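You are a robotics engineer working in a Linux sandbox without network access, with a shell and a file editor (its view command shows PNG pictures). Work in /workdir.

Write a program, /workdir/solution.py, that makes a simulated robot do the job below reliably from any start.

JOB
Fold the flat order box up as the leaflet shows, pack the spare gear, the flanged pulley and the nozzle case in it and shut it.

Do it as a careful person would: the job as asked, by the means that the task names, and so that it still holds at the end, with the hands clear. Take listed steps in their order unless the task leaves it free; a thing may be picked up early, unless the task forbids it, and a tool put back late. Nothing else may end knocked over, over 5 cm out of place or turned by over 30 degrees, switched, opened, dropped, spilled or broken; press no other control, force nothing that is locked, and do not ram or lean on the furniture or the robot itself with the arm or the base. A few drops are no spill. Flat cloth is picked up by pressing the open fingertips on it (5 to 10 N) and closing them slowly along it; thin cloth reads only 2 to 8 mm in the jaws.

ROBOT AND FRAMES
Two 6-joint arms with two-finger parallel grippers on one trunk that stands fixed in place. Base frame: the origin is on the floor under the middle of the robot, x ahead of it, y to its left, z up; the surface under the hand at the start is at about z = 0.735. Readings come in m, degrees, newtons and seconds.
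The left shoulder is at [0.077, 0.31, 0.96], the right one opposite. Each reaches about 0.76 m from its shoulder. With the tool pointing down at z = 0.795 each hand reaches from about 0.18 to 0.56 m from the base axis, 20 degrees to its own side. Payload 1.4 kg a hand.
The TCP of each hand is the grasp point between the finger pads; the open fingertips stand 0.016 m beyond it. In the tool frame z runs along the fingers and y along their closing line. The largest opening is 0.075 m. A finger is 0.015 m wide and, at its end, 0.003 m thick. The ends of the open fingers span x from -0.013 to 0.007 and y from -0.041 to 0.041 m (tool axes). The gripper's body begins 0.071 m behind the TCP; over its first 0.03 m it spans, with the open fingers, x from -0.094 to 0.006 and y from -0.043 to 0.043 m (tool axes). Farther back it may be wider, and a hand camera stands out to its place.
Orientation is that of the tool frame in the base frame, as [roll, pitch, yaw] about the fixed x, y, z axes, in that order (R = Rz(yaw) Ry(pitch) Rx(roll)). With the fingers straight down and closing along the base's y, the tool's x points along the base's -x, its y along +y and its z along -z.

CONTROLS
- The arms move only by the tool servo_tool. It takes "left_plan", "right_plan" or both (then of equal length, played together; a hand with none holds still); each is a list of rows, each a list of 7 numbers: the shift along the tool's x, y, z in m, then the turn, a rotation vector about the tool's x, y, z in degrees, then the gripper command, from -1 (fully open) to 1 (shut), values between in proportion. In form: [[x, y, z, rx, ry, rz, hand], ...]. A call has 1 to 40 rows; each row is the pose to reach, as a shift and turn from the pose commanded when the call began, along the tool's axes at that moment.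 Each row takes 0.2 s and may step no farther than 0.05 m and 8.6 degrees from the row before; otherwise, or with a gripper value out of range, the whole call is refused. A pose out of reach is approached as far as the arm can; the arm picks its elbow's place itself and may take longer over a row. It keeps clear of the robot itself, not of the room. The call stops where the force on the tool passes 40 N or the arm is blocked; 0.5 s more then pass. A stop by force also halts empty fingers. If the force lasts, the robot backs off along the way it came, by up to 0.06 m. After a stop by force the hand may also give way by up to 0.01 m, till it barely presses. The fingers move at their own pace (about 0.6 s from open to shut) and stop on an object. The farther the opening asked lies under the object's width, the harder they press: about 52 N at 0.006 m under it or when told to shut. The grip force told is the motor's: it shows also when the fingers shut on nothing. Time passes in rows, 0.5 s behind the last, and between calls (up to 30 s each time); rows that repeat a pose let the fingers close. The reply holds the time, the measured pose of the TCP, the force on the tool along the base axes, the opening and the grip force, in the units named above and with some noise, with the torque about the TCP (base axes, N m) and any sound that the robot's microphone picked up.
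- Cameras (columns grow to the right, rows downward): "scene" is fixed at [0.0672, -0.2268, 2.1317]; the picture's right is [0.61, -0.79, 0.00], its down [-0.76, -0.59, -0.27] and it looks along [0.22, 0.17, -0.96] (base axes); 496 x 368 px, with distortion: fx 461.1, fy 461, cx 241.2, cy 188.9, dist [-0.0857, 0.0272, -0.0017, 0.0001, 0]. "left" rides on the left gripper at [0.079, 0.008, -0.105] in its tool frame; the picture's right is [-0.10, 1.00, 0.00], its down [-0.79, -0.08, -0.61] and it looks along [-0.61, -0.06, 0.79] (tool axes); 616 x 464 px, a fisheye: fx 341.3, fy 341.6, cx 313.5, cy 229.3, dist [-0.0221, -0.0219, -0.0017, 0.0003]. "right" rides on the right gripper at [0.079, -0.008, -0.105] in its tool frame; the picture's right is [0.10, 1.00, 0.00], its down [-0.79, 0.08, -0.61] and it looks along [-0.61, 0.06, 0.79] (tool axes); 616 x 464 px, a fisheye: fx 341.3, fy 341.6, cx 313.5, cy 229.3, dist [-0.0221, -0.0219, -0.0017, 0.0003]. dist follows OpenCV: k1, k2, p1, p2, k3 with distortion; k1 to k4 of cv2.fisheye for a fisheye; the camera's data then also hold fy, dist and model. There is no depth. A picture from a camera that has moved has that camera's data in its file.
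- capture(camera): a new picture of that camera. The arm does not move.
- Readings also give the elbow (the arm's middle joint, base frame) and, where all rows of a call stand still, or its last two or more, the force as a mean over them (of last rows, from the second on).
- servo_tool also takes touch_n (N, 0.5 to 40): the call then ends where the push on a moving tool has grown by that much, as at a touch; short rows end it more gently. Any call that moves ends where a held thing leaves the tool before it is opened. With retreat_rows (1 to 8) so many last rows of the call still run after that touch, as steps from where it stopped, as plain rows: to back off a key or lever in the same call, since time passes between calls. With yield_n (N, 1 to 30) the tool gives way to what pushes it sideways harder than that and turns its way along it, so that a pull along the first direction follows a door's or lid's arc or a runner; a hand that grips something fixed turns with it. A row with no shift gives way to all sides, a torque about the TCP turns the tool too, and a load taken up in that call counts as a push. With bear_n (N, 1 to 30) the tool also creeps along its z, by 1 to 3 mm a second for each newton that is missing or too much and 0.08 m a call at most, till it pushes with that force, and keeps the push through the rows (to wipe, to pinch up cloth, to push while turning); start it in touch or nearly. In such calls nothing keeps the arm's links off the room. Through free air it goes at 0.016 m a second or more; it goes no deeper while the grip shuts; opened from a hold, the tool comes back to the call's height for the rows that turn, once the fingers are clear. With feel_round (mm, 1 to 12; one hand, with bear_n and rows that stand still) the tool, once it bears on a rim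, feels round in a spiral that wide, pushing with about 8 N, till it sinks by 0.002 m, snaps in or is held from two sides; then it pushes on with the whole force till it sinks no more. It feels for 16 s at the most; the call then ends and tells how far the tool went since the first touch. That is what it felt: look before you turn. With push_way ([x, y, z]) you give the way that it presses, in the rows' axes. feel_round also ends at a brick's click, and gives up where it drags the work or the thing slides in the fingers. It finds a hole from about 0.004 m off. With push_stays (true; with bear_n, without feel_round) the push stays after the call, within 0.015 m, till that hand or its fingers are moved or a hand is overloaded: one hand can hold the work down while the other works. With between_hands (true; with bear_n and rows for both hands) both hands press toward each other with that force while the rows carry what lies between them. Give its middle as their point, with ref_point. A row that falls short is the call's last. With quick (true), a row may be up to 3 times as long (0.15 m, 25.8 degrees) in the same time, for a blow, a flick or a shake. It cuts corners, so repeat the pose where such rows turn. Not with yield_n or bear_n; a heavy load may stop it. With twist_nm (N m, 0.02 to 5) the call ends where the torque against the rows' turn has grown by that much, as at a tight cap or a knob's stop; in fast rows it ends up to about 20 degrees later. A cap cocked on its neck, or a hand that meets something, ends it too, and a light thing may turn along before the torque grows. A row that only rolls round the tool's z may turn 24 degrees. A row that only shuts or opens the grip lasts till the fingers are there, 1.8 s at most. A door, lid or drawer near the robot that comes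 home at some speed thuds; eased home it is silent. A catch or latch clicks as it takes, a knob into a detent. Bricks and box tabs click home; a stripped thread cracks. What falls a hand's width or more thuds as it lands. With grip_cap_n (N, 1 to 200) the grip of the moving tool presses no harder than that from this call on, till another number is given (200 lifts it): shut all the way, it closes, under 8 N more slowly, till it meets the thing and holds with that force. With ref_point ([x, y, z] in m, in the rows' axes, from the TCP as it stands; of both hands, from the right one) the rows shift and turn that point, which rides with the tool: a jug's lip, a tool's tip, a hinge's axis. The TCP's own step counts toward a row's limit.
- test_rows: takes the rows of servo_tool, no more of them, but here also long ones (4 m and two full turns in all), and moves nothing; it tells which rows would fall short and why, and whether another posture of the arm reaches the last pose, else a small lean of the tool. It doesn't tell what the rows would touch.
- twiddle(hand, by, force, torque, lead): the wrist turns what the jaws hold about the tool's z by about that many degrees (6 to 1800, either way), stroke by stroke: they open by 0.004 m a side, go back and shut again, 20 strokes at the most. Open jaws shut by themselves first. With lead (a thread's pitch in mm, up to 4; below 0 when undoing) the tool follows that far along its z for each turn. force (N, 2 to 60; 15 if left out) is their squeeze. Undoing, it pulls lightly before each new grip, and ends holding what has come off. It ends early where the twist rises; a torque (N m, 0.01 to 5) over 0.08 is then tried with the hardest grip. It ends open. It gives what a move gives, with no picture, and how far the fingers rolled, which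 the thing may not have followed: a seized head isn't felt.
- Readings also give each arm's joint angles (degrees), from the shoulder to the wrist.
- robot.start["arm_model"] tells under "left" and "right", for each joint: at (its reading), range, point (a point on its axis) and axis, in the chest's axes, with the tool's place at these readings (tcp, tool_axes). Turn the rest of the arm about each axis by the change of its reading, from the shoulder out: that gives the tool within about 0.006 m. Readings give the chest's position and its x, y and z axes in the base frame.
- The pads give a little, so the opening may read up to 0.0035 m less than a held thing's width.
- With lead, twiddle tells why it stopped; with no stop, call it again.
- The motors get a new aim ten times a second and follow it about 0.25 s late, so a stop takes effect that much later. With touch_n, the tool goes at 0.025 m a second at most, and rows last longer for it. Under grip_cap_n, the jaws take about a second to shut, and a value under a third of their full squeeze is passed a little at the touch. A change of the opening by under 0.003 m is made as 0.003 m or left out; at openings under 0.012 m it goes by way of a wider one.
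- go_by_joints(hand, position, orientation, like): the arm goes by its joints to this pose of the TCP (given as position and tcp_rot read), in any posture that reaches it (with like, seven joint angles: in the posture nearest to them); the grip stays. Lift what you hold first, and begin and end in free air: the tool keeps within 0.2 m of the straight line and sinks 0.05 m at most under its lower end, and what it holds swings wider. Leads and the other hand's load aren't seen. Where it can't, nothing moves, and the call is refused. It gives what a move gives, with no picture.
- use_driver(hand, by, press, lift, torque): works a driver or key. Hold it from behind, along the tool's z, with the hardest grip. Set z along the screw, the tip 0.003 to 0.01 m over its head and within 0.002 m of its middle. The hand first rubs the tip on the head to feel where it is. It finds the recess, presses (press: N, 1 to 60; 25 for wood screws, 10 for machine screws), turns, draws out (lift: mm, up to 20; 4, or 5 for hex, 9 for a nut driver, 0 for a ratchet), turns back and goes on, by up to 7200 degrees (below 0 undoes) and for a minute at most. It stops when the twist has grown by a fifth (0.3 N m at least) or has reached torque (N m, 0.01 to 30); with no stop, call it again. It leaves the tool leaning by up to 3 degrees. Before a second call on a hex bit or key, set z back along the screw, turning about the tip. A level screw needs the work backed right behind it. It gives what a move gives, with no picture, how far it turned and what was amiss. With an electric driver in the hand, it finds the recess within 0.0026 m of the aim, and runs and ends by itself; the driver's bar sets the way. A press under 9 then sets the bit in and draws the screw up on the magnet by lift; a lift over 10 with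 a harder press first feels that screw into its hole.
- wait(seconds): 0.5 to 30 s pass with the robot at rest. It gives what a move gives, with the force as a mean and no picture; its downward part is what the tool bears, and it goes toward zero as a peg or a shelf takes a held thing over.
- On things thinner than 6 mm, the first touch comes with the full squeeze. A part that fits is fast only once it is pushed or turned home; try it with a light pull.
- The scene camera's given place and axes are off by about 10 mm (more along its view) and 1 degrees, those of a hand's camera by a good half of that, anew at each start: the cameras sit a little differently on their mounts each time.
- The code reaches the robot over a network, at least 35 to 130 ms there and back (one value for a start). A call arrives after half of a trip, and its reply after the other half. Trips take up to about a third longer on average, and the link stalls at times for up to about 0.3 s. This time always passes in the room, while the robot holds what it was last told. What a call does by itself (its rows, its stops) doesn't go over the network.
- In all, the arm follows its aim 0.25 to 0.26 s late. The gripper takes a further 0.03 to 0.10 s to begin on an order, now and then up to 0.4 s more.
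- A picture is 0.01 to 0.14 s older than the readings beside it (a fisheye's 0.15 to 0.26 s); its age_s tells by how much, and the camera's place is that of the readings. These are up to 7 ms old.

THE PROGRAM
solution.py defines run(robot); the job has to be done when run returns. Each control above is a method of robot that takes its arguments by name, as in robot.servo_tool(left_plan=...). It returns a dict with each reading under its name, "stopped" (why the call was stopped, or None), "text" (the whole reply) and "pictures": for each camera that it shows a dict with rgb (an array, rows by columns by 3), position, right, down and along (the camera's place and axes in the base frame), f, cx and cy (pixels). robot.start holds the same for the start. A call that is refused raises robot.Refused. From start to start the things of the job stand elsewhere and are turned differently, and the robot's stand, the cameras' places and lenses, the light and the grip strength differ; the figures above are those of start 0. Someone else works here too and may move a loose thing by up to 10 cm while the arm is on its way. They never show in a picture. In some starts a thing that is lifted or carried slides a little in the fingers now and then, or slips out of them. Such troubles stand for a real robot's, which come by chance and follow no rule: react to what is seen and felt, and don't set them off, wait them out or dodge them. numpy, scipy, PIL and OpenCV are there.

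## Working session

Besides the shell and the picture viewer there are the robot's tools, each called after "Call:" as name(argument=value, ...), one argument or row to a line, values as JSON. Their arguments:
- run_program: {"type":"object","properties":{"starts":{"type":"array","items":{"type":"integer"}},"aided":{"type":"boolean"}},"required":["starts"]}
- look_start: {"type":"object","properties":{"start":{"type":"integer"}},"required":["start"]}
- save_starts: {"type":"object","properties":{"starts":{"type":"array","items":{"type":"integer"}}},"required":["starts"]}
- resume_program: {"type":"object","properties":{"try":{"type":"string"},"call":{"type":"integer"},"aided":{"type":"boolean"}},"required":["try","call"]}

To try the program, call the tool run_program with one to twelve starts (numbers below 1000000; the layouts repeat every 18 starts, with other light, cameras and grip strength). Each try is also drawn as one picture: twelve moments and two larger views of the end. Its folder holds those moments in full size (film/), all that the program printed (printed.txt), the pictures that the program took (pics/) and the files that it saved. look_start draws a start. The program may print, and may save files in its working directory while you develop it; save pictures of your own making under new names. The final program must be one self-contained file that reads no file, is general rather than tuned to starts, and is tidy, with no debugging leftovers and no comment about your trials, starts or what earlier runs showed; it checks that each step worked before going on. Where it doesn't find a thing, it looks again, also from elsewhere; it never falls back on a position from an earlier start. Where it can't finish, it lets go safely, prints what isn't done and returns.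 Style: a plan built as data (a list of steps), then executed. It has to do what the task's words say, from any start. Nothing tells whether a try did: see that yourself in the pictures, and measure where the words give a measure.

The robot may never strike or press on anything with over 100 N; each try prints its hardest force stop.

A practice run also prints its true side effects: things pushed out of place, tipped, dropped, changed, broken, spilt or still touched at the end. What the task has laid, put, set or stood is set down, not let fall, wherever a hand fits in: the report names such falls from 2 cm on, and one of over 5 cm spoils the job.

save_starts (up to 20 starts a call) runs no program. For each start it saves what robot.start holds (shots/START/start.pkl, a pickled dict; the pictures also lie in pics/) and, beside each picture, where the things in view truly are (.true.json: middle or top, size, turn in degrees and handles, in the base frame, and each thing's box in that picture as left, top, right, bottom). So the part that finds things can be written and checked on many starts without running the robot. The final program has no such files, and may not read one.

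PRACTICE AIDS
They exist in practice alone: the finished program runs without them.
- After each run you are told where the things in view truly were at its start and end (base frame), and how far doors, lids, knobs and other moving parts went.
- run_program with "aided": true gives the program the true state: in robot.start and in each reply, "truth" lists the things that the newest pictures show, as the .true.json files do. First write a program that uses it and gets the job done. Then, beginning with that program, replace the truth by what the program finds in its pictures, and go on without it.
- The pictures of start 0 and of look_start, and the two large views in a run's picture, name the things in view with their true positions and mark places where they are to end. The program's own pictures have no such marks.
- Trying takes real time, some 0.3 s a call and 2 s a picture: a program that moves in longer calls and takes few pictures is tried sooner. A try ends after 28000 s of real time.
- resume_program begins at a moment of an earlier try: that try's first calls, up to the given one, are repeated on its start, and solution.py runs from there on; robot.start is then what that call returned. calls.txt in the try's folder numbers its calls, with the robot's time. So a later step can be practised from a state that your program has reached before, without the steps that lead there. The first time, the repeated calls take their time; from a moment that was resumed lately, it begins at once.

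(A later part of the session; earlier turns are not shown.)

```bash
cd /workdir && cat dev/b_ctrl.py dev/c_dev.py dev/cal_3.py; cat dev/m.sh dev/r.sh dev/l.sh
```

```text
# ---------------------------------------------------------------- moving

MOST_LEAD = 0.105, 15.5


class Trouble(Exception):
    """A step could not be done."""


class Way:
    """A pose to pass through. What is left out stays as it was.

    tip is the point between the fingertips, force what they are to exert, pace the longest step of a row.
    """

    def __init__(self, tip=None, rot=None, width=None, force=None, moment=(0, 0, 0), pace=0.02, spin=6.0, rows=1):
        self.tip, self.rot, self.width = tip, rot, width
        self.force = None if force is None else np.r_[force, moment]
        self.pace, self.spin, self.rows = pace, spin, rows


class Hand:
    """One arm with its aim, the command that brings it there, and its last readings."""

    def __init__(self, start, name):
        self.name, self.arm = name, Arm(start, name)
        self.q = self.arm.home
        self.sense(start)
        self.width = OPEN
        self.rest(start)

    def sense(self, reply):
        self.q = self.arm.solve(*read_pose(reply, self.name), np.array(reply[self.name + '_joint angles'])[JOINTS])[0]
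        self.gap = reply[self.name + '_gripper_width']

    def rest(self, reply):
        """Take the measured pose as the commanded one."""
        self.command, self.sent = read_pose(reply, self.name), self.q
        self.aim, self.drift, self.trim, self.force = self.q, np.zeros(6), np.zeros(6), np.zeros(6)
        self.tip, self.rot = self.arm.true_pose(self.q)

    def pose(self):
        return self.arm.true_pose(self.q, load=self.arm.load(self.q, self.force))

    def push(self):
        """The force that the fingertips exert, as the joints' lag tells it."""
        jac = np.array([self.arm.torque(self.q, axis) for axis in np.eye(6)[:3]]).T
        weight = 1 / (FRICTION * STIFFNESS)
        extra = (self.sent - self.q) * STIFFNESS - self.arm.torque(self.q, self.force)
        return self.force[:3] + np.linalg.lstsq(jac * weight[:, None], extra * weight, rcond=None)[0]

    def lead(self, q, force):
        """How far the command has to lie beyond the hand for it to exert a force, in m and in degrees."""
        here, ahead = self.arm.chain(q), self.arm.chain(q + self.arm.torque(q, force) / STIFFNESS)
        return np.linalg.norm([ahead[0] - here[0], to_vector(ahead[1] @ here[1].T)], axis=1)

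    def trace(self, ways):
        """Rows of (joint aim, opening, force) along straight lines through the ways."""
        rows, q = [], self.aim
        for way in ways:
            start = self.tip, self.rot, self.width, self.force
            tip, rot, width, force = (old if new is None else np.array(new, float) for old, new in
                                      zip(start, (way.tip, way.rot, way.width, way.force)))
            spin = to_vector(rot @ start[1].T)
            count = int(np.ceil(max(way.rows, np.linalg.norm(tip - start[0]) / way.pace,
                                    np.linalg.norm(spin) / way.spin, np.linalg.norm(force - start[3]) / 3)))
            for part in np.arange(1, count + 1) / count:
                point, effort = start[0] + (tip - start[0]) * part, start[3] + (force - start[3]) * part
                effort = effort / max(1, *self.lead(q, effort) / MOST_LEAD)
                q, miss = self.arm.solve_true(point, from_vector(spin * part) @ start[1], q, effort)
                if miss > 0.002 or np.any(q < self.arm.low) or np.any(q > self.arm.high):
                    raise Trouble('the %s hand cannot reach %s %s' % (self.name, point.round(3), q.round()))
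                rows.append((q, start[2] + (width - start[2]) * part, effort))
            self.tip, self.rot, self.width, self.force = tip, rot, width, force
        return rows

    def sweep(self, tip, rot, width):
        """Rows that take the joints evenly to a pose, for long ways through free air."""
        goal = self.arm.posture(tip, rot)
        if goal is None:
            raise Trouble('the %s hand cannot reach %s' % (self.name, tip.round(3)))
        goal = np.clip(self.arm.solve_true(tip, rot, goal)[0], self.arm.low, self.arm.high)
        count = int(np.ceil(max(1, np.abs((goal - self.aim) / [4, 4, 6, 7, 7, 7]).max())))
        rows = [(self.aim + (goal - self.aim) * part, width, np.zeros(6)) for part in np.arange(1, count + 1) / count]
        self.tip, self.rot, self.width, self.force = tip, rot, width, np.zeros(6)
        return rows

    def route(self, tip, rot, width, height):
        """Rows that rise to a height, cross over and come down to a pose."""
        rows = self.trace([Way(self.tip + Z * max(0, height - self.tip[2]), force=[0, 0, 0], pace=0.03)])
        start, self.aim = self.aim, rows[-1][0]
        rows += self.sweep(tip + Z * max(0, height - tip[2]), rot, width)
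        self.aim = rows[-1][0]
        rows += self.trace([Way(tip, pace=0.02)])
        self.aim = start
        return rows

    def commands(self, rows):
        """Joint commands for rows, leading the aim by what friction and the wanted force take."""
        out = []
        for q, width, force in rows:
            step = q - self.aim
            self.drift = np.clip(self.drift + step / 0.15, -1, 1)
            self.trim = self.trim * np.exp(-np.abs(step).max() / 15)
            self.aim = q
            out.append((q + self.drift * FRICTION + self.trim + self.arm.torque(q, force) / STIFFNESS, width))
        return out

    def correct(self):
        """Lead the joints that have come to rest beside their aim a little farther."""
        miss = self.aim - self.q
        way = np.where(np.abs(miss) > [0.08, 0.1, 0.1, 0.15, 0.15, 0.3], np.sign(miss), 0)
        onward = way * self.drift > 0
        self.trim = self.trim + np.where(onward, 0.8, 0.2) * miss * np.abs(way)
        self.drift = np.where(onward | (way == 0), self.drift, 0.5 * way)


class Rig:
    """Both arms."""

    def __init__(self, robot):
        self.robot = robot
        self.hands = {name: Hand(robot.start, name) for name in HANDS}
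        self.left, self.right = self.hands['left'], self.hands['right']
        self.reply = robot.start

    def take(self, reply):
        self.reply = reply
        for hand in self.hands.values():
            hand.sense(reply)

    def send(self, plans, **options):
        """Play joint commands, {hand: [(joints, opening)]}, in as few calls as the limits allow."""
        length = max(map(len, plans.values()))
        plans = {hand: [(hand.sent, plan[0][1])] + plan + plan[-1:] * (length - len(plan))
                 for hand, plan in plans.items()}
        rows = {hand: [] for hand in plans}
        for k in range(length):
            parts = 1
            for hand, plan in plans.items():
                a, b = hand.arm.chain(plan[k][0]), hand.arm.chain(plan[k + 1][0])
                parts = max(parts, np.linalg.norm(a[0] - b[0]) / 0.045, np.linalg.norm(to_vector(a[1].T @ b[1])) / 8)
            parts = int(np.ceil(parts))
            for hand, plan in plans.items():
                rows[hand] += [(plan[k][0] + (plan[k + 1][0] - plan[k][0]) * part / parts, plan[k + 1][1])
                               for part in range(1, parts + 1)]
        for first in range(0, max(map(len, rows.values())), 40):
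            call = {}
            for hand in rows:
                place, axes = hand.command
                call[hand.name + '_plan'] = plan = []
                for hand.sent, width in rows[hand][first:first + 40]:
                    hand.command = tcp, rot = hand.arm.chain(hand.sent)[:2]
                    grip = np.clip(1 - 2 * width / OPEN, -1, 1)
                    plan.append(np.r_[axes.T @ (tcp - place), to_vector(axes.T @ rot), grip].tolist())
            self.take(self.robot.servo_tool(**call, **options))
            why = self.reply['stopped']
            if why and 'left the tool' in why:
                self.slipped = True
                done = first + int(re.search(r'row (\d+)', why).group(1)) - 1
                for hand in rows:
                    hand.command, hand.sent = read_pose(self.reply, hand.name), hand.q
                return Rig.send(self, {hand: rows[hand][done:] for hand in rows}, **options)
            if why or 'short' in self.reply['text']:
                for hand in rows:
                    hand.rest(self.reply)
                raise Trouble('a move was stopped: %s' % (why or 'it fell short'))

    def move(self, hand, *ways, settle=0, **options):
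        self.send({hand: hand.commands(hand.trace(ways))}, **options)
        self.settle(hand, settle)

    def travel(self, hand, tip, rot, width, height=TABLE + 0.085, settle=0):
        self.send({hand: hand.commands(hand.route(np.array(tip), rot, width, height))})
        self.settle(hand, settle)

    def both(self, left, right, **options):
        self.send({hand: hand.commands(hand.trace(ways)) for hand, ways in ((self.left, left), (self.right, right))},
                  **options)

    def settle(self, hand, times, within=0.001):
        for _ in range(times):
            if np.linalg.norm(hand.pose()[0] - hand.tip) < within:
                break
            hand.correct()
            self.send({hand: hand.commands([(hand.aim, hand.width, hand.force)])})


import pickle
np.set_printoptions(precision=1,suppress=True,linewidth=200)
NAMES={'right side':'right side','left side':'left side','front':'front wall','top':'wall top','inner':'inner wall','back':'back wall','lid':'lid','flap':'lid flap','right wing':'right lid wing','left wing':'left lid wing'}
def truth_box(T,old=None):
    n=lambda k:'flat order box '+NAMES.get(k,k)
    ang=[T[n(k)]['now'] if n(k) in T else 0 for k in CREASES]; b=T['flat order box']
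    return Box(np.r_[np.array(b['centre'][:2])*1e3,b['yaw'],ang])
I=lambda v:','.join('%d'%round(x) for x in v)
class Dev(Rig):
    def __init__(s,robot,cal=None):
        s.T={}; s.f=open('log.txt','w'); s.log=[]; s.tag=''
        if RESUME:
            st,s.T,s.seen,n,s.keep=pickle.loads(RESUME); s.robot=robot; robot.n=n; s.reply=robot.start; s.hands={}
            for h in HANDS:
                H=s.hands[h]=Hand.__new__(Hand); H.__dict__.update(st[h][0]); H.arm=Arm.__new__(Arm); H.arm.__dict__.update(st[h][1]); A=H.arm; A.offsets=np.r_[(A.home-A.plane_angles(A.tcp+A.rot@TIP,A.rot,np.zeros(6)))[:5],0]
            s.left,s.right=s.hands['left'],s.hands['right']; return
        Rig.__init__(s,robot); s.note(robot.start); s.keep={}
        if cal:
            for h in HANDS: s.hands[h].arm.errors=np.array(cal[h]); s.hands[h].rest(robot.start)
    def note(s,r):
        t=r.get('truth')
        if t:
            if isinstance(t,dict): t=t.get('things',t)
            s.seen=[x['name'] for x in t]
            for x in t: s.T[x['name']]=x
    def take(s,r): Rig.take(s,r); s.note(r)
    @property
    def box(s): return getattr(s,'fake',None) or truth_box(s.T)
    def expect(s,b):
        if DRY: s.fake=b
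    def say(s,*a): print(*a,file=s.f,flush=True)
    def angles(s):
        ab=lambda n:''.join(w[0] for w in n[15:].split()); b=s.T.get('flat order box',{})
        return ' '.join('%s=%.0f'%(ab(n),t['now']) for n,t in s.T.items() if 'now' in t and n in s.seen and abs(t['now'])>0.9)+s.where(b)
    def where(s,b):
        t=' @%d,%d,%d %d t%d'%(*np.round(np.array(b['centre'])*1e3),b['yaw']%360,b['tilt']); old=getattr(s,'_w',''); s._w=t
        return t if t!=old else ''
    def send(s,plans,**kw):
        try: Rig.send(s,plans,**kw)
        finally:
            b=s.box
            for h in plans:
                t,R=h.pose(); s.tag.startswith('_') or s.say('%s %s'%(s.tag,h.name[0]),I(b.local(t)),'e',I(b.rot.T@(h.tip-t)*1e3),'F',','.join('%.1f'%v for v in b.rot.T@h.push()),'w%.0f'%(h.gap*1e3),s.angles())
                s.log.append((s.tag,h.name,h.aim,h.sent,h.q,h.force))
            odd=[l for l in s.reply['text'].split('\n') if not l.startswith(('left_','right_','chest','time','left joints','right joints','stops so far'))]
            if odd: s.say('   !!',odd)
    def snap(s,c):
        r=s.robot.capture(camera=c); s.note(r); s.say('snap',c,s.angles()); s.log.append(('snap',c,{h:s.hands[h].q for h in HANDS},r.get('truth'))); return r['pictures'][c]
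    def wait(s,t=1): s.take(s.robot.wait(seconds=t)); s.say('wait',s.angles())
    def mark(s,name):
        st={h:({k:v for k,v in H.__dict__.items() if k!='arm'},H.arm.__dict__) for h,H in s.hands.items()}
        pickle.dump((st,s.T,s.seen,s.robot.n,getattr(s,'keep',{})),open('ck_%s.pkl'%name,'wb')); s.say('MARK',name,'call',s.robot.n)
    def done(s): pickle.dump(s.log,open('log.pkl','wb'))
def bearing(hand,p): return heading(p-hand.arm.points[0])
RESUME=None; DRY=False
class Count:
    def __init__(s,r): s.r=r; s.n=0; s.start=r.start; s.Refused=r.Refused
    def __getattr__(s,k):
        def f(**a): s.n+=1; return getattr(s.r,k)(**a)
        return f
def run(robot):
    G=Dev(Count(robot),CAL)
    try: prog(G,G.left,G.right)
    except Trouble as e: G.say('TROUBLE',e); G.snap('scene')
    G.done()
def drag(G,R,target,on=(0,40)):
    G.tag='_drag'; b=G.box; rot=attitude(bearing(R,b.origin),0,0); p=b.at([*on,3])
    G.move(R,Way(p+Z*0.05,rot,0.075),Way(p+Z*0.005,pace=0.01),Way(p,pace=0.003),Way(force=[0,0,-5]))
    for k in range(8):
        d=np.r_[target,0]-G.box.origin; d[2]=0
        if np.linalg.norm(d)<0.006: break
        G.move(R,Way(R.tip+d*min(1,0.06/np.linalg.norm(d)),force=unit(d)*3+[0,0,-9],pace=0.01),Way(force=[0,0,-9]))
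    G.move(R,Way(force=[0,0,0]),Way(R.pose()[0]+Z*0.05))
CAL={'left': [-0.618, -0.699, 1.64, -1.676, -0.835, -1.358, -0.005, -0.006, 0.01, -0.014, -0.008, -0.017, -0.0, 0.081, 0.024, 0.359, 0.964, 0.0, -3.082, -5.602, 2.321, 0.172, -1.131, 0.07, 2.314, -0.083, -1.855, -0.08, -0.427, 0.459], 'right': [0.421, -0.486, 0.491, 1.193, 1.755, -4.261, 0.004, -0.004, 0.005, 0.011, 0.014, -0.031, 0.0, 0.083, 0.085, 0.673, 0.8, 0.0, 9.811, 2.295, -1.74, 0.399, -0.874, 0.054, -4.858, 0.981, 3.52, -0.802, 0.356, 0.494]}
cd /workdir/dev; cat a_geom.py b_ctrl.py c_dev.py cal_3.py e_ops.py "$@" > ../solution.py
# r.sh RUN MARK files... : build solution.py resuming from a checkpoint
cd /workdir/dev; run=$1; mk=$2; shift; shift; sh m.sh "$@"
python3 - <<P
import glob,pickle
f=glob.glob('/workdir/runs/%03d_*/ck_$mk.pkl'%int('$run'))[0]; b=open(f,'rb').read()
open('/workdir/solution.py','a').write('\nRESUME=%r\n'%b); print(f.split('/')[-2],'call',pickle.loads(b)[3])
P
cd /workdir/runs; d=$(ls -d ${1:-*}* | tail -1); echo $d; cat $d/log.txt
```

```bash
cd /workdir && cat dev/e_ops.py
```

```text
def crease(b,p,s=0):
    par,(px,py),(dx,dy),o=PANELS[p]; h=np.array([dy,-dx,0.]); H=np.array([px,py,1.5])+s*h
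    return b.at(H,par),b.way(np.array([dx,dy,0.]),par),b.way(Z,par),b.way(h,par)
def frame(y,z): return np.array([np.cross(y,z),y,z]).T
def pinch_pose(b,p,s,a,r,lean,flip):
    H,d,n,h=crease(b,p,s); R=turn(h,a); d,n=R@d,R@n
    return dict(tip=H+d*r*MM,rot=frame(n*flip,turn(n,lean)@-d))
def pin_pose(b,p,s,lean,flip,back,phi,w,F=0,at=0.0,push=0):
    H,d,n,h=crease(b,p,s); A=H-d*back*MM+n*0.0015; T=turn(h,phi); e,u=T@d,T@n
    return dict(tip=A+e*w/2,rot=frame(e*flip,turn(e,lean)@-u),force=-F*Z-d*push,moment=np.cross(e*w*(at-0.5),-F*Z))
def pin_rock(G,R,p,r,spots=(-45,0,45),N=22,cap=10,top=33,side=4,spin=4,lead=0.005):
    b=G.box; a0=np.radians(b.angle[p]+(b.angle['inner'] if p=='top' else 0)); back=69-r*np.cos(a0); off=2.5*(p=='top')
    m,(s,lean,flip)=choose(R,product(spots,(-15,-8,0,8,15),(1,-1)),lambda *o:[pin_pose(b,p,*o,back,a,0.07) for a in(0,top)],lambda s,l,f:abs(l)*0.4,25); G.say('#pin',p,m,s,lean,flip)
    P=lambda *a,**k:pin_pose(b,p,s,lean,flip,back-off,*a,**k); d=crease(b,p,s)[1]
    G.tag='_'; k=P(-2.3,0.075); e0=np.arctan2(r*np.sin(a0),back+r*np.cos(a0))
    G.travel(R,k['tip']+Z*(0.012+r*MM*np.sin(a0)),k['rot'],0.075,settle=2)
    G.move(R,Way(k['tip']+Z*0.005,pace=0.006),Way(**k,pace=0.003),Way(**P(-2.3,0.075,5,0.5)),Way(**P(-2.3,0.075,N,0.4)))
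    G.tag='shut'; G.move(R,Way(width=0.05),Way(**P(-2.3,0.068,N,0.4),rows=3),grip_cap_n=cap); w0=R.gap; G.say('grip',G.reply['right_grasp_force'])
    def width(phi):
        e=e0+np.radians(phi); return (back*np.cos(e)+np.sqrt(r**2-(back*np.sin(e))**2))*np.cos(e0)*MM
    G.tag='rock'; G.move(R,*[Way(**P(a,width(a),N-7*max(0,a/top*1.5-0.5),push=side),width=w0+width(a)-width(0)-lead,spin=9) for a in np.linspace(0,top,int(top/spin)+1)]); G.say('grip',G.reply['right_grasp_force'])
    G.tag='rel'; G.move(R,Way(width=0.075,force=[0,0,0]),Way(R.tip+Z*0.045+d*0.005,P(10,0.07)['rot']),grip_cap_n=200)
    G.expect(b.bent({p:22 if a0<0.1 else 32}))
def choose(hand,options,poses,cost=lambda *o:0,enough=99,others=None):
    sc=[(min(enough,*(hand.arm.ease(k['tip'],k['rot'],k.get('others',others)) for k in poses(*o)))-cost(*o),o) for o in options]
    return max(sc,key=lambda v:v[0])
from itertools import product
def moved(b,x,y,yaw,t=1): return Box(np.r_[b.state[:3]+t*np.array([x-b.state[0],y-b.state[1],wrap(yaw-b.yaw)]),b.state[3:]])
def enter(G,R,p,s,r,lean,flip,el=None):
    """slide the lower finger under a raised flap along the table and pinch it"""
    b=G.box; a=b.angle[p]; H,d,n,h=crease(b,p,s); el=el or max(a+12,32)
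    k=pinch_pose(b,p,s,el,0,lean,flip); rot=k['rot']; up=rot[:,1]*flip; w=0.026
    edge=H+turn(h,a)@d*r*MM-n*0.0015; hgt=edge[2]-TABLE
    depth=min(0.024,(hgt-0.004)/-rot[2,2]); low=edge+rot[:,2]*depth; t=low+up*w/2
    G.tag='_'; G.move(R,Way(t+d*0.03+Z*0.05,rot,w),Way(t+d*0.03+Z*0.001,pace=0.01),settle=2)
    G.tag='in'; G.move(R,Way(t,pace=0.006),settle=1)
    rr=r-depth*-(rot[:,2]@(turn(h,el)@d))/MM
    G.tag='pinch'; G.move(R,Way(width=0,**pinch_pose(b,p,s,el,rr,lean,flip),rows=3),Way(rows=3))
    return el,rr

def entry(b,p,s,lean,flip,el,r,edge=48):
    k=pinch_pose(b,p,s,el,r,lean,flip); m=np.radians(el-b.angle[p]); w=(20+abs(np.tan(m))*(edge-r))*MM
    t=k['tip']-k['rot'][:,1]*flip*np.sign(m)*((edge*abs(np.sin(m))+7.5)*MM-w/2)
    drop=TABLE+0.003-(t-k['rot'][:,1]*flip*(w/2+0.0025))[2]-0.006*k['rot'][2,0]*-np.sign(k['rot'][2,0])
    t=t+k['rot'][:,2]*max(0,drop)/k['rot'][2,2]
    return dict(tip=t,rot=k['rot'],width=w),dict(tip=t-k['rot'][:,2]*(edge-r+12)*MM,rot=k['rot'],width=w),r+max(0,drop)/-k['rot'][2,2]/MM
def grasp(G,R,p,s,lean,flip,el,r=25,edge=48):
    b=G.box; k,pre,r=entry(b,p,s,lean,flip,el,r,edge)
    G.tag='_'; G.travel(R,settle=2,**pre); G.tag='in'; G.move(R,Way(**k,pace=0.008))
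    G.tag='pinch'; G.move(R,Way(width=0.008,rows=2),Way(width=0,**pinch_pose(b,p,s,el,r,lean,flip),rows=2),Way(rows=2)); return r
def overfold(G,R,p,mid,end,top=158,r=25,spots=(-50,0,50)):
    b=G.box; e=moved(b,*mid); f2=moved(b,*end); a=b.angle[p]
    m,(s,l,f,el)=choose(R,product(spots,(-30,-15,0,15,30),(1,-1),(a+10,a+22)),lambda s,l,f,el:list(entry(b,p,s,l,f,el,r)[:2])+[pinch_pose(e,p,s,a,r,l,f) for a in(90,125,top)]+[pinch_pose(f2,p,s,90,r,l,f)],lambda s,l,f,el:abs(l)*0.1+(el-a)*0.2,20)
    G.say('#over',m,s,l,f,el); r=grasp(G,R,p,s,l,f,el,r); P=lambda b,a,F:dict(pinch_pose(b,p,s,a,r,l,f),force=[0,0,-F])
    G.tag='carry'; G.move(R,*[Way(**P(moved(b,*mid,t),el+(90-el)*t,1),spin=4) for t in np.linspace(0,1,8)])
    for aa in((105,120,130,140),(150,top)):
        G.tag='over%d'%aa[-1]; G.move(R,*[Way(**P(e,a,2)) for a in aa])
    G.say('rot',to_vector(R.rot@R.pose()[1].T))
    G.tag='back'; G.move(R,*[Way(**P(e,a,1)) for a in(140,120,100,85)],*[Way(**P(moved(e,*end,t),85,1),spin=4) for t in np.linspace(0,1,8)],Way(force=[0,0,0]),Way(width=0.03,rows=3)); G.move(R,Way(R.tip+Z*0.06)); G.wait(2); G.expect(f2.bent({p:83}))
def ear_pose(b,p,a,side,lean,flip,r=45,N=0,cop=60):
    par=PANELS[p][0]; b=b.bent({par:side}); H,d,n,h=crease(b,p,0); up=np.sign(h[2])
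    k=pinch_pose(b,p,6*up,a,r,0,flip); y=k['rot'][:,1]; k['rot']=frame(y,turn(y*flip,lean)@(-h*up))
    px,py=PANELS[p][1]; c=b.at([np.sign(px)*91.5,py-np.sign(py)*cop,0])
    return dict(k,force=-N*Z,moment=np.cross(c-k['tip'],-N*Z))
def fold_ear(G,R,p,side,l,f,top=155):
    b=G.box; a0=max(-4,b.angle[p]); s0=b.angle[PANELS[p][0]]; P=lambda a,s=side:ear_pose(b,p,a,s,l,f)
    k=P(a0,s0); G.tag='_'
    G.travel(R,k['tip']+Z*0.035,P(a0)['rot'],min(0.075,0.03+0.002*(a0-b.angle[p])),height=TABLE+0.075,settle=1); G.move(R,Way(k['tip'],pace=0.01),Way(width=0,rows=3),Way(**P(a0),rows=2))
    G.tag='ear'; G.move(R,*[Way(**P(a),spin=8) for a in np.linspace(a0,top,12)])
    G.tag='_'; G.move(R,*[Way(**P(a),spin=8) for a in np.linspace(top,top*0.56-6,6)],Way(width=0.02,rows=3),Way(P(top*0.56-6)['tip']+Z*0.045))
    G.wait(0.5); G.expect(b.bent({p:80}))
def carry(G,R,p,end,spots=(-40,0,40)):
    b=G.box; e=moved(b,*end); a=b.angle[p]
    m,(s,l,f,el)=choose(R,product(spots,(-30,-15,0,15,30),(1,-1),(a,a+12)),lambda s,l,f,el:[pinch_pose(c,p,s,el,28,l,f) for c in(b,e)],lambda s,l,f,el:abs(l)*0.1+(el-a)*0.2+abs(s)*0.02,20)
    G.say('#carry',m,s,l,f,el); r=grasp(G,R,p,s,l,f,el,28); G.tag='carry'
    G.move(R,*[Way(**pinch_pose(moved(b,*end,t),p,s,el,r,l,f),force=[0,0,-1],spin=4) for t in np.linspace(0,1,6)],Way(force=[0,0,0]),Way(width=0.025,rows=3))
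    G.tag='_'; G.move(R,Way(R.tip+Z*0.05)); G.expect(e)
def sole(rot,w=0): return -min((rot@np.array([x,y,0]))[2] for x in(-0.007,0.005) for y in(-w/2-0.0025,w/2+0.0025))
def hold_pose(b,panel,xy,bearing,tilt,roll=0):
    rot=attitude(b.yaw+bearing,tilt,roll); return dict(tip=b.at([*xy,3],panel)+Z*sole(rot),rot=rot)
def hold(G,H,panel,xy,bearing,tilt,roll=0,N=9,width=0):
    k=hold_pose(G.box,panel,xy,bearing,tilt,roll); G.tag='_'
    G.travel(H,k['tip']+Z*0.012,k['rot'],width,settle=1); G.tag='hold'; G.move(H,Way(k['tip'],pace=0.004),Way(force=[0,0,-N]))
def unhold(G,H,up=0.05):
    G.tag='_'; G.move(H,Way(force=[0,0,0]),Way(H.tip+Z*up))
def fork_pose(b,yz,tau,g,x=0,lean=0,flip=1):
    """inner finger's tip at yz (inward of the front crease, height), tool tilted inward by tau"""
    T=turn(X,tau); e=b.rot@T@Y; z=b.rot@T@-Z
    return dict(tip=b.at([x,yz[0]-76.5,yz[1]])-e*g*MM/2,rot=frame(e*flip,turn(e,lean)@z),width=g*MM)
def strip(f,t,r):
    u=lambda a:np.array([-np.cos(np.radians(a)),np.sin(np.radians(a))])
    return np.array([0,1.5])+48*u(f)+7*u(f+min(90,max(t*0.7,t-13)))+r*u(f+t)+1.5*u(f+t-90)
def fork_at(f,t,r,ro=28):
    i=strip(f,t,r); d=i-np.array([-1.5,ro]); return i,np.degrees(np.arctan2(d[1],d[0])),np.linalg.norm(d)
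U=lambda a:np.array([np.cos(np.radians(a)),np.sin(np.radians(a))]); cr=lambda p,F:(p[1]*F[0]-p[0]*F[1])*MM
Mf,Mt=0.19,0.125
def bend_path(t0):
    def edge(t,d,F,tau=20): return strip(0,t,46.2)+d*U(tau-90)-[3.3,0],tau,0,(F,0)
    P=[(edge(t0,4.5,0)[0]-[8,0],20,0,(0,0)),edge(t0,4.5,1.5),edge(22,4.5,4.5),edge(35,5,6),edge(50,6,6),edge(62,8,5.5,14)]
    return P+[((y,z),5,0,F) for y,z,F in((-58,36,(5,-1.5)),(-46,34,(5,-1)),(-34,32,(4.5,-1)),(-24,30,(4,-1.5)),(-45,32,(1.5,0)),(-65,32,(0,0)),(-80,32,(0,0)))]
def lift_path(t0):
    P=[]
    for f,a in((0,t0),(15,t0+12),(30,82),(45,89),(60,93),(78,95),(55,92),(38,90)):
        t=a-f; k=1 if len(P)<6 else (f-38)/40; i=strip(f,t,26)-1.5*U(270-a); m=Mt*(t-t0)/67; F=U(90-f)*(Mf*k*(f>0)-m)/0.048
        P.append((i,90-a,0,F,m-cr(i-48*U(180-f),F)))
    return P
def fork_path():
    return [((y,z),0,g,F) for y,z,g,F in((-58,66,50,(0,0)),(-20,67,50,(1,0)),(5,66,52,(1.5,-1)),(16,60,52,(1,-3)),(21,51,52,(0.5,-5)),(22,42,48,(0,-6)),(21,34,40,(0,-6)),(18,27,30,(0,-5)),(14,21,21,(0,-3)),(10,17,14,(0,-1)))]
def report(G,H):
    b=G.box; t=H.pose()[0]; G.say(G.tag[1:],I(b.local(t)),'e',I(b.rot.T@(H.tip-t)*1e3),'F',I(b.rot.T@H.push()),'w%.0f'%(H.gap*1e3),'|',' '.join('%.0f'%b.angle[n] for n in G.show)+G.where(G.T['flat order box']))
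def poses(b,path,lean,flip=-1):
    return [dict(fork_pose(b,*p[:3],lean=lean,flip=flip),force=b.rot@np.r_[0,p[3]],moment=b.rot@[-p[4] if len(p)>4 else 0,0,0]) for p in path]
def follow(G,L,P,name,each=1):
    for i in range(0,len(P),each): G.tag='_%s%d'%(name,i); G.move(L,*[Way(**k,pace=0.006) for k in P[i:i+each]]); report(G,L)
SHOW=('front','top','inner','right side','left side','right front ear')
def bend(G,L):
    b=G.box; P=poses(b,bend_path(b.angle['top']+b.angle['inner']),12); G.tag='_'; G.show=SHOW
    G.travel(L,P[0]['tip']+Z*0.012,P[0]['rot'],0,settle=2); G.move(L,Way(**P[0],pace=0.004),settle=1); follow(G,L,P[1:],'bend',2)
    G.move(L,Way(L.tip+Z*0.04-b.way(Y)*0.02)); G.expect(b.bent({'top':60,'inner':3}))
def lift(G,L):
    b=G.box; P=poses(b,lift_path(b.angle['top']+b.angle['inner']),20); G.tag='_'; G.show=SHOW; k=P[0]
    G.move(L,Way(k['tip']-k['rot'][:,2]*0.035,k['rot'],0.026),settle=1); G.move(L,Way(k['tip'],pace=0.008),Way(width=0,rows=4)); follow(G,L,P[1:],'lift',2)
    G.move(L,Way(width=0.04,force=[0,0,0],rows=3),Way(L.tip+Z*0.04)); report(G,L); G.expect(b.bent({'front':38}))
def fork(G,L):
    b=G.box; P=poses(b,fork_path(),20); G.tag='_'; G.show=SHOW; k=P[0]
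    G.move(L,Way(k['tip']+Z*0.05,k['rot'],k['width']),Way(**k),settle=1); follow(G,L,P[1:],'fork')
    G.tag='squeeze'; G.move(L,Way(width=0,force=[0,0,0],rows=4)); G.move(L,Way(width=0.03,rows=3)); G.move(L,Way(L.tip+Z*0.06)); G.wait(1)
def roll_path(f0,t0,r=35):
    P=[]
    for f,t in ((f0-3,t0-8),(f0+11,t0+10),(62,70),(70,85),(74,100),(76,115),(78,130),(81,145),(85,158),(88,170)):
        a=f+t; i=strip(f,t,r)-[1.25*(1+np.sin(np.radians(a))),0]; top=np.array([0,1.5])+51*U(180-f-3)
        mt=0.15*np.clip((t-t0)/40,0,1); mf=0.19*max(0,f-f0)/55
        A=np.array([[cr(p,e) for e in np.eye(2)] for p in (i-top,i)]); F=np.linalg.solve(A,[mt,mf]); g=min(60,i[0]+48*np.cos(np.radians(f))+1.5+max(0,120-t)*0.5)
        if t>120: F=np.array([mf/0.048*0.5,-mt/(r*MM)*max(0,np.cos(np.radians(a-180)))])
        P.append((i,0,g,F))
    return P
def roll(G,L,r=34,gain=0.6,lean=20):
    b=G.box; path=roll_path(b.angle['front'],b.angle['top']+b.angle['inner'],r); P=poses(b,path,lean); G.tag='_'; G.show=SHOW+('left front ear',); k=P[0]
    G.move(L,Way(k['tip']+Z*0.04,k['rot'],k['width']),Way(**k),settle=1); bias=np.zeros(3)
    for i,k in enumerate(P[1:]):
        G.tag='_roll%d'%i; G.move(L,Way(**dict(k,tip=k['tip']+bias),pace=0.006)); e=k['tip']-L.pose()[0]; G.say('   want',I(path[i+1][0]),'g%d'%path[i+1][2],'err',I(b.rot.T@e*1e3)); report(G,L)
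        bias=np.clip(bias+gain*e,-0.01,0.01)
    G.tag='squeeze'; G.move(L,Way(width=0,force=[0,0,0],rows=4)); G.move(L,Way(width=0.03,rows=3)); G.move(L,Way(L.tip+Z*0.06)); G.wait(1)
def push_pose(b,p,s,a,r,tau,lean,flip,M=0,extra=0):
    H,d,n,h=crease(b,p,s); T=turn(h,a); e=turn(h,tau)@d; u=turn(h,tau)@n
    return dict(tip=H+(T@d*r-T@n*(2.5+1.5*abs(np.sin(np.radians(a)))))*MM,rot=frame(e*flip,turn(e,lean)@-u),force=T@n*(M/(r*MM)+extra))
def flatten(G,R,p,s,tau,lean,flip,r=37):
    b=G.box; a0=b.angle[p]; P=lambda a,r=r,**k:push_pose(b,p,s,a,r,tau,lean,flip,0.15*np.clip((a-a0)/35,0,1),**k); G.show=('right side','left side')
    k=P(a0-22); G.tag='_'; G.travel(R,k['tip'],k['rot'],0,settle=1)
    for aa in((a0,95,110),(125,140,155),(168,177)):
        G.tag='_flat%d'%aa[-1]; G.move(R,*[Way(**P(a),pace=0.008) for a in aa]); report(G,R)
    G.move(R,Way(**P(178,extra=4),rows=2)); report(G,R); a0=90
    G.move(R,*[Way(**P(a,40),pace=0.012) for a in(160,140,120,100,80)],Way(P(75,40)['tip']+Z*0.04)); report(G,R); G.expect(b.bent({p:90}))
def push_pose(b,p,s,a,r,tau,lean,flip,M=0,press=0,edge=48,off=0):
    H,d,n,h=crease(b,p,s); T=turn(h,a); e=turn(h,tau)@d; u=turn(h,tau)@n; face=a>=90+tau
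    tip=H+(T@d*r-T@n*(2.5+1.5*abs(np.sin(np.radians(a)))))*MM if face else H+(T@d*edge-T@n*1.5+e*(3.5+off)-u*(edge-r))*MM
    w=turn(h,max(a+90,min(150,a+125)))@d; F=w*M/(MM*(r if face else edge)*(w@T@n))
    return dict(tip=tip,rot=frame(e*flip,turn(e,lean)@-u),force=F+press*(turn(h,258)@d))
def push_over(G,R,p,r=42,N=22):
    b=G.box; a0=b.angle[p]; G.show=('right side','left side','right front ear','left front ear')
    m,(s,tau,lean,flip)=choose(R,product((-20,0,20),(-10,0,10),(-15,0,15),(1,-1)),lambda s,*o:[push_pose(b,p,s,a,r,*o,off=8) for a in(a0,90,145)],lambda s,t,l,f:abs(t+10)*0.2+abs(l)*0.1+abs(s)*0.05,20); G.say('#push',m,s,tau,lean,flip)
    P=lambda a,r=r,**k:push_pose(b,p,s,a,r,tau*np.clip((110-a)/40,0,1),lean,flip,0.14*np.clip((a-a0)/(15+a0*0.6),0,1),**k)
    k=P(a0,39,off=8); G.tag='_'; G.travel(R,k['tip'],k['rot'],0,settle=1)
    for aa in((a0,a0+12,a0+24),np.linspace(a0+36,100,4),(112,125,138)):
        G.tag='_push%d'%aa[-1]; G.move(R,*[Way(**P(a,39 if a<80 else r),pace=0.008) for a in aa]); report(G,R)
    G.move(R,Way(**P(147,press=N-3),rows=2)); report(G,R)
    G.move(R,*[Way(**dict(P(a),force=[0,0,0]),pace=0.012) for a in(135,118,100,80)],Way(P(75)['tip']+Z*0.04)); report(G,R); G.expect(b.bent({p:85}))
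def fetch(G,R,p,end,spots=(-50,0,50),top=85):
    b=G.box; e=moved(b,*end); a=b.angle[p]; top=max(a,top)
    m,(s,l,f,el)=choose(R,product(spots,(-30,-15,0,15,30),(1,-1),(a+10,a+22)),lambda s,l,f,el:list(entry(b,p,s,l,f,el,26)[:2])+[pinch_pose(e,p,s,top,26,l,f)],lambda s,l,f,el:abs(l)*0.1+(el-a)*0.2+abs(s)*0.02,20)
    G.say('#fetch',m,s,l,f,el); r=grasp(G,R,p,s,l,f,el,26); G.tag='carry'; P=lambda t,a,F=1:Way(**pinch_pose(moved(b,*end,t),p,s,a,r,l,f),force=[0,0,-F],spin=4)
    G.move(R,*[P(t,el+(top-el)*t) for t in np.linspace(0,1,6)],P(1,top,0)); G.settle(R,2)
    G.move(R,Way(width=0.06,rows=4),Way(R.tip+Z*0.04)); G.wait(0.5); G.expect(e.bent({p:40}))


def fetch(G,R,p,end,spots=(-50,0,50),top=80,others=None):
    b=G.box; e=moved(b,*end); a=b.angle[p]; top=max(a,top)
    m,(s,l,f,el)=choose(R,product(spots,(-30,-15,0,15,30),(1,-1),(a+10,a+22)),lambda s,l,f,el:list(entry(b,p,s,l,f,el,26)[:2])+[dict(pinch_pose(e,p,s,top,26,l,f),others=others)],lambda s,l,f,el:abs(l)*0.1+(el-a)*0.2+abs(s)*0.02,20)
    G.say('#fetch',m,s,l,f,el); r=grasp(G,R,p,s,l,f,el,26); G.tag='carry'; P=lambda t,a,F=1:Way(**pinch_pose(moved(b,*end,t),p,s,a,r,l,f),force=[0,0,-F],spin=4)
    G.move(R,*[P(t,el+(top-el)*t) for t in np.linspace(0,1,6)],P(1,top,0),settle=2); G.expect(e.bent({p:43}))
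def let_go(G,R): G.move(R,Way(width=0.06,rows=4),Way(R.tip+Z*0.04)); G.wait(0.5)
def press_home(G,R,p,r=42,N=24,drop=6.5):
    b=G.box; a0=b.angle[p]; G.show=('right side','left side','right front ear','left front ear'); s,tau,lean,flip=0,0,0,1
    P=lambda a,r=r,**k:push_pose(b,p,s,a,r,0,lean,flip,0.14*np.clip((a-a0)/(15+a0*0.6),0,1),**k)
    k=P(a0,39,off=8); G.tag='_'; G.travel(R,k['tip'],k['rot'],0,settle=1)
    G.tag='_over'; G.move(R,*[Way(**P(a),pace=0.008) for a in (95,110,125,138)],Way(**P(142,press=7),rows=2)); report(G,R); t0=R.pose()[0]; n=turn(crease(b,p)[3],145)@Z
    for i in range(14):
        G.tag='_press'; G.move(R,Way(**P(150,press=N-3),rows=3)); d=(R.pose()[0]-t0)@n/MM; G.say('   drop %.1f'%d); report(G,R)
        if d>drop: break
    G.move(R,*[Way(**dict(P(a),force=[0,0,0]),pace=0.012) for a in(138,120,100,80)],Way(P(75)['tip']+Z*0.04)); report(G,R); G.expect(b.bent({p:88}))
def roll_path(f0,t0,r=38):
    P=[]
    for f,t in ((f0-3,t0-8),(f0+11,t0+10),(62,70),(72,82),(82,90)):
        a=f+t; i=strip(f,t,r)-[1.25*(1+np.sin(np.radians(a))),0]; top=np.array([0,1.5])+51*U(180-f-3)
        mt=0.14*np.clip((t-t0)/45,0,1); mf=0.19*max(0,f-f0)/55
        F=np.linalg.solve([[cr(p,e) for e in np.eye(2)] for p in (i-top,i)],[mt,mf]); P.append((i,0,48,F))
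    for phi,Fz in((5,5),(15,8),(30,9),(45,7),(60,5),(75,3),(84,1)):
        i=np.array([7,49.5])+r*U(-phi)+1.5*U(90-phi); P.append((i,0,i[0]+1.5,(2,-Fz)))
    return P
def roll(G,L,r=38,gain=0.5,lean=20):
    b=G.box; path=roll_path(b.angle['front'],b.angle['top']+b.angle['inner'],r); P=poses(b,path,lean); G.tag='_'; G.show=SHOW+('left front ear',); k=P[0]
    G.move(L,Way(k['tip']+Z*0.04,k['rot'],k['width']),Way(**k),settle=1); bias=np.zeros(3)
    for i,k in enumerate(P[1:]):
        G.tag='_roll%d'%i; G.move(L,Way(**dict(k,tip=k['tip']+bias),pace=0.006)); e=k['tip']-L.pose()[0]; G.say('   want',I(path[i+1][0]),'g%d'%path[i+1][2],'err',I(b.rot.T@e*1e3)); report(G,L)
        bias=np.clip(bias+gain*e,-0.01,0.01)*([1,1,1] if i<3 else [0,0,1])
    G.mark('h0'); G.tag='squeeze'
    for cap in(25,14,9,6): G.move(L,Way(width=0,force=[0,0,-2],rows=5),grip_cap_n=cap); G.say('grip',G.reply['left_grasp_force'])
    G.mark('h1'); G.move(L,Way(width=0.03,force=[0,0,0],rows=3),grip_cap_n=200); G.move(L,Way(L.tip+Z*0.08)); G.wait(1)
def seat(G,L,x=0,N=20):
    b=G.box; m,(be,ti,ro)=choose(L,product((0,180),(0,10,20),(-90,90)),lambda *o:[hold_pose(b,'floor',(x,-72),*o)],lambda be,ti,ro:ti*0.3,20); G.say('#seat',m,be,ti,ro)
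    k=hold_pose(b,'floor',(x,-72),be,ti,ro); t=k['tip']+Z*0.049; G.tag='_'; G.travel(L,t+Z*0.01,k['rot'],0,settle=2); G.tag='seat'; G.move(L,Way(t,pace=0.004),Way(force=[0,0,-8]))
    G.move(L,Way(force=[0,0,-15],rows=3)); G.move(L,Way(force=[0,0,-N-5],rows=3)); G.move(L,Way(force=[0,0,0]),Way(t+Z*0.03))
def wall_pose(b,tilt=0,x=0,lean=20,N=0):
    k=fork_pose(b,(8.5,22),0,10,x,lean,-1); T=turn(b.way(X),tilt); o=b.at([0,-78,0])
    return dict(tip=o+T@(k['tip']-o),rot=T@k['rot'],force=-N*Z)
def take_wall(G,L,x=0):
    k=wall_pose(G.box,x=x); G.tag='_'; G.travel(L,k['tip']-k['rot'][:,2]*0.04,k['rot'],0.04,settle=1); G.tag='wall'; G.move(L,Way(**k,pace=0.01),Way(width=0,rows=4))
def lid_pose(b,lam,edge,depth,th,flip,lean=0,x=0,M=0):
    back=min(lam,90); c=b.bent({'back':back,'lid':lam-back}); E=b.local(c.at([x,124.5+edge,0],'lid')); V=lambda a:np.r_[0,U(a)]
    tip=E-depth*V(max(lam,th+9))+2.5*V(th-90); e=b.way(V(th+90)); arm=(edge-depth+48*(lam<=92))*MM
    return dict(tip=b.at(tip),rot=frame(e*flip,turn(e,lean)@-b.way(V(th))),force=b.way(V(lam+90))*M/arm)
def raise_lid(G,L,R):
    b=G.box; G.show=('back','lid','flap','right back ear','left back ear'); th=lambda lam:max(48,lam-14)
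    m,(f,l,x)=choose(R,product((1,-1),(-15,0,15),(0,30)),lambda *o:[lid_pose(b,a,181,25,th(a),*o) for a in(10,50,92)],lambda f,l,x:abs(l)*0.1+x*0.05,20); G.say('#raise',m,f,l,x)
    P=lambda a,M=0.19:lid_pose(b,a,181,25,th(a),f,l,x,M*min(1,a/30)); k=P(9,0)
    G.tag='_'; G.travel(R,k['tip']+b.way(Y)*0.04,k['rot'],0)
    G.tag='tilt'; G.move(L,Way(**wall_pose(b,10),spin=3)); G.tag='under'; G.move(R,Way(**k,pace=0.01))
    G.both([Way(**wall_pose(b,0,N=1),spin=2),Way(**wall_pose(b,0,N=7))],[Way(**P(a),rows=2) for a in(14,19,24)])
    for aa in((32,40,50),(60,70,80),(88,93,96)): G.tag='_raise'; G.move(R,*[Way(**P(a)) for a in aa]); report(G,R)
    G.move(R,*[Way(**P(a,0)) for a in(85,70,55,42)]); G.move(R,Way(R.tip-R.rot[:,2]*0.045)); report(G,R); G.expect(b.bent({'back':50}))
def wing_pose(b,p,a,lam,lean,flip,r=28):
    b=b.bent({'back':lam-b.angle['lid']}); H,d,n,h=crease(b,p,0); up=np.sign(h@b.way(Y,'lid'))
    k=pinch_pose(b,p,34*up,a,r,0,flip); y=k['rot'][:,1]; return dict(tip=k['tip'],rot=frame(y,turn(y*flip,lean*up)@(-h*up)))
def fold_wing(G,R,p,top=157):
    b=G.box; a0=b.angle[p]; l0=b.angle['back']+b.angle['lid']; G.show=('back','lid','flap','right wing','left wing'); O=G.left.arm.hull(G.left.q)
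    m,(lam,l,f)=choose(R,product((l0,65,80),(0,10,20,30),(1,-1)),lambda lam,l,f:[wing_pose(b,p,a0,l0,l,f),wing_pose(b,p,95,l0,l,f)]+[wing_pose(b,p,a,lam,l,f) for a in(50,100,top)],lambda lam,l,f:(lam-l0)*0.05+abs(l-15)*0.1,15,O); G.say('#wing',m,lam,l,f)
    P=lambda a,lam=lam:wing_pose(b,p,a,lam,l,f); k=P(a0,l0); G.tag='_'
    G.travel(R,k['tip']-k['rot'][:,2]*0.04,k['rot'],0.045,height=TABLE+0.22,settle=1); G.tag='_pinch'; G.move(R,Way(k['tip'],pace=0.01),Way(width=0,rows=4)); report(G,R)
    G.tag='_wing'; G.move(R,*[Way(**P(a,l0+(lam-l0)*min(1,a/50)),spin=8) for a in np.linspace(a0,top,13)]); report(G,R)
    G.move(R,*[Way(**P(a,l0+(lam-l0)*(a-97)/(top-97)),spin=8) for a in np.linspace(top,97,6)],Way(width=0.025,rows=3)); G.move(R,Way(R.tip-R.rot[:,2]*0.045)); report(G,R); G.expect(b.bent({p:90}))
def fold_flap(G,R,top=120,r=22):
    b=G.box; l0=b.angle['back']; G.show=('back','lid','flap','right wing','left wing'); O=G.left.arm.hull(G.left.q); Q=lambda a,lam,s,l,f:pinch_pose(b.bent({'back':lam}),'flap',s,a,r,l,f)
    m,(lam,l,f)=choose(R,product((15,25,35),(-15,0,15),(1,-1)),lambda lam,l,f:[Q(0,l0,25*f,l,f),Q(top,lam,25*f,l,f),Q(72,l0-8,25*f,l,f)],lambda lam,l,f:-lam*0.1+abs(l)*0.1,15,O); G.say('#flap',m,lam,l,f)
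    P=lambda a,lam:Q(a,lam,25*f,l,f); k=P(b.angle['flap'],l0); G.tag='_'
    G.travel(R,k['tip']-k['rot'][:,2]*0.04,k['rot'],0.045,height=TABLE+0.22,settle=1); G.tag='_pinch'; G.move(R,Way(k['tip'],pace=0.01),Way(width=0,rows=4)); report(G,R)
    G.tag='_flap'; G.move(R,*[Way(**P(top*t,l0+(lam-l0)*t)) for t in np.linspace(0,1,13)]); report(G,R)
    G.move(R,*[Way(**P(top+(72-top)*t,lam+(l0-8-lam)*t)) for t in np.linspace(0,1,6)],Way(width=0.03,rows=3)); G.move(R,Way(R.tip-R.rot[:,2]*0.045)); report(G,R); G.expect(b.bent({'flap':68,'back':l0-8}))
```

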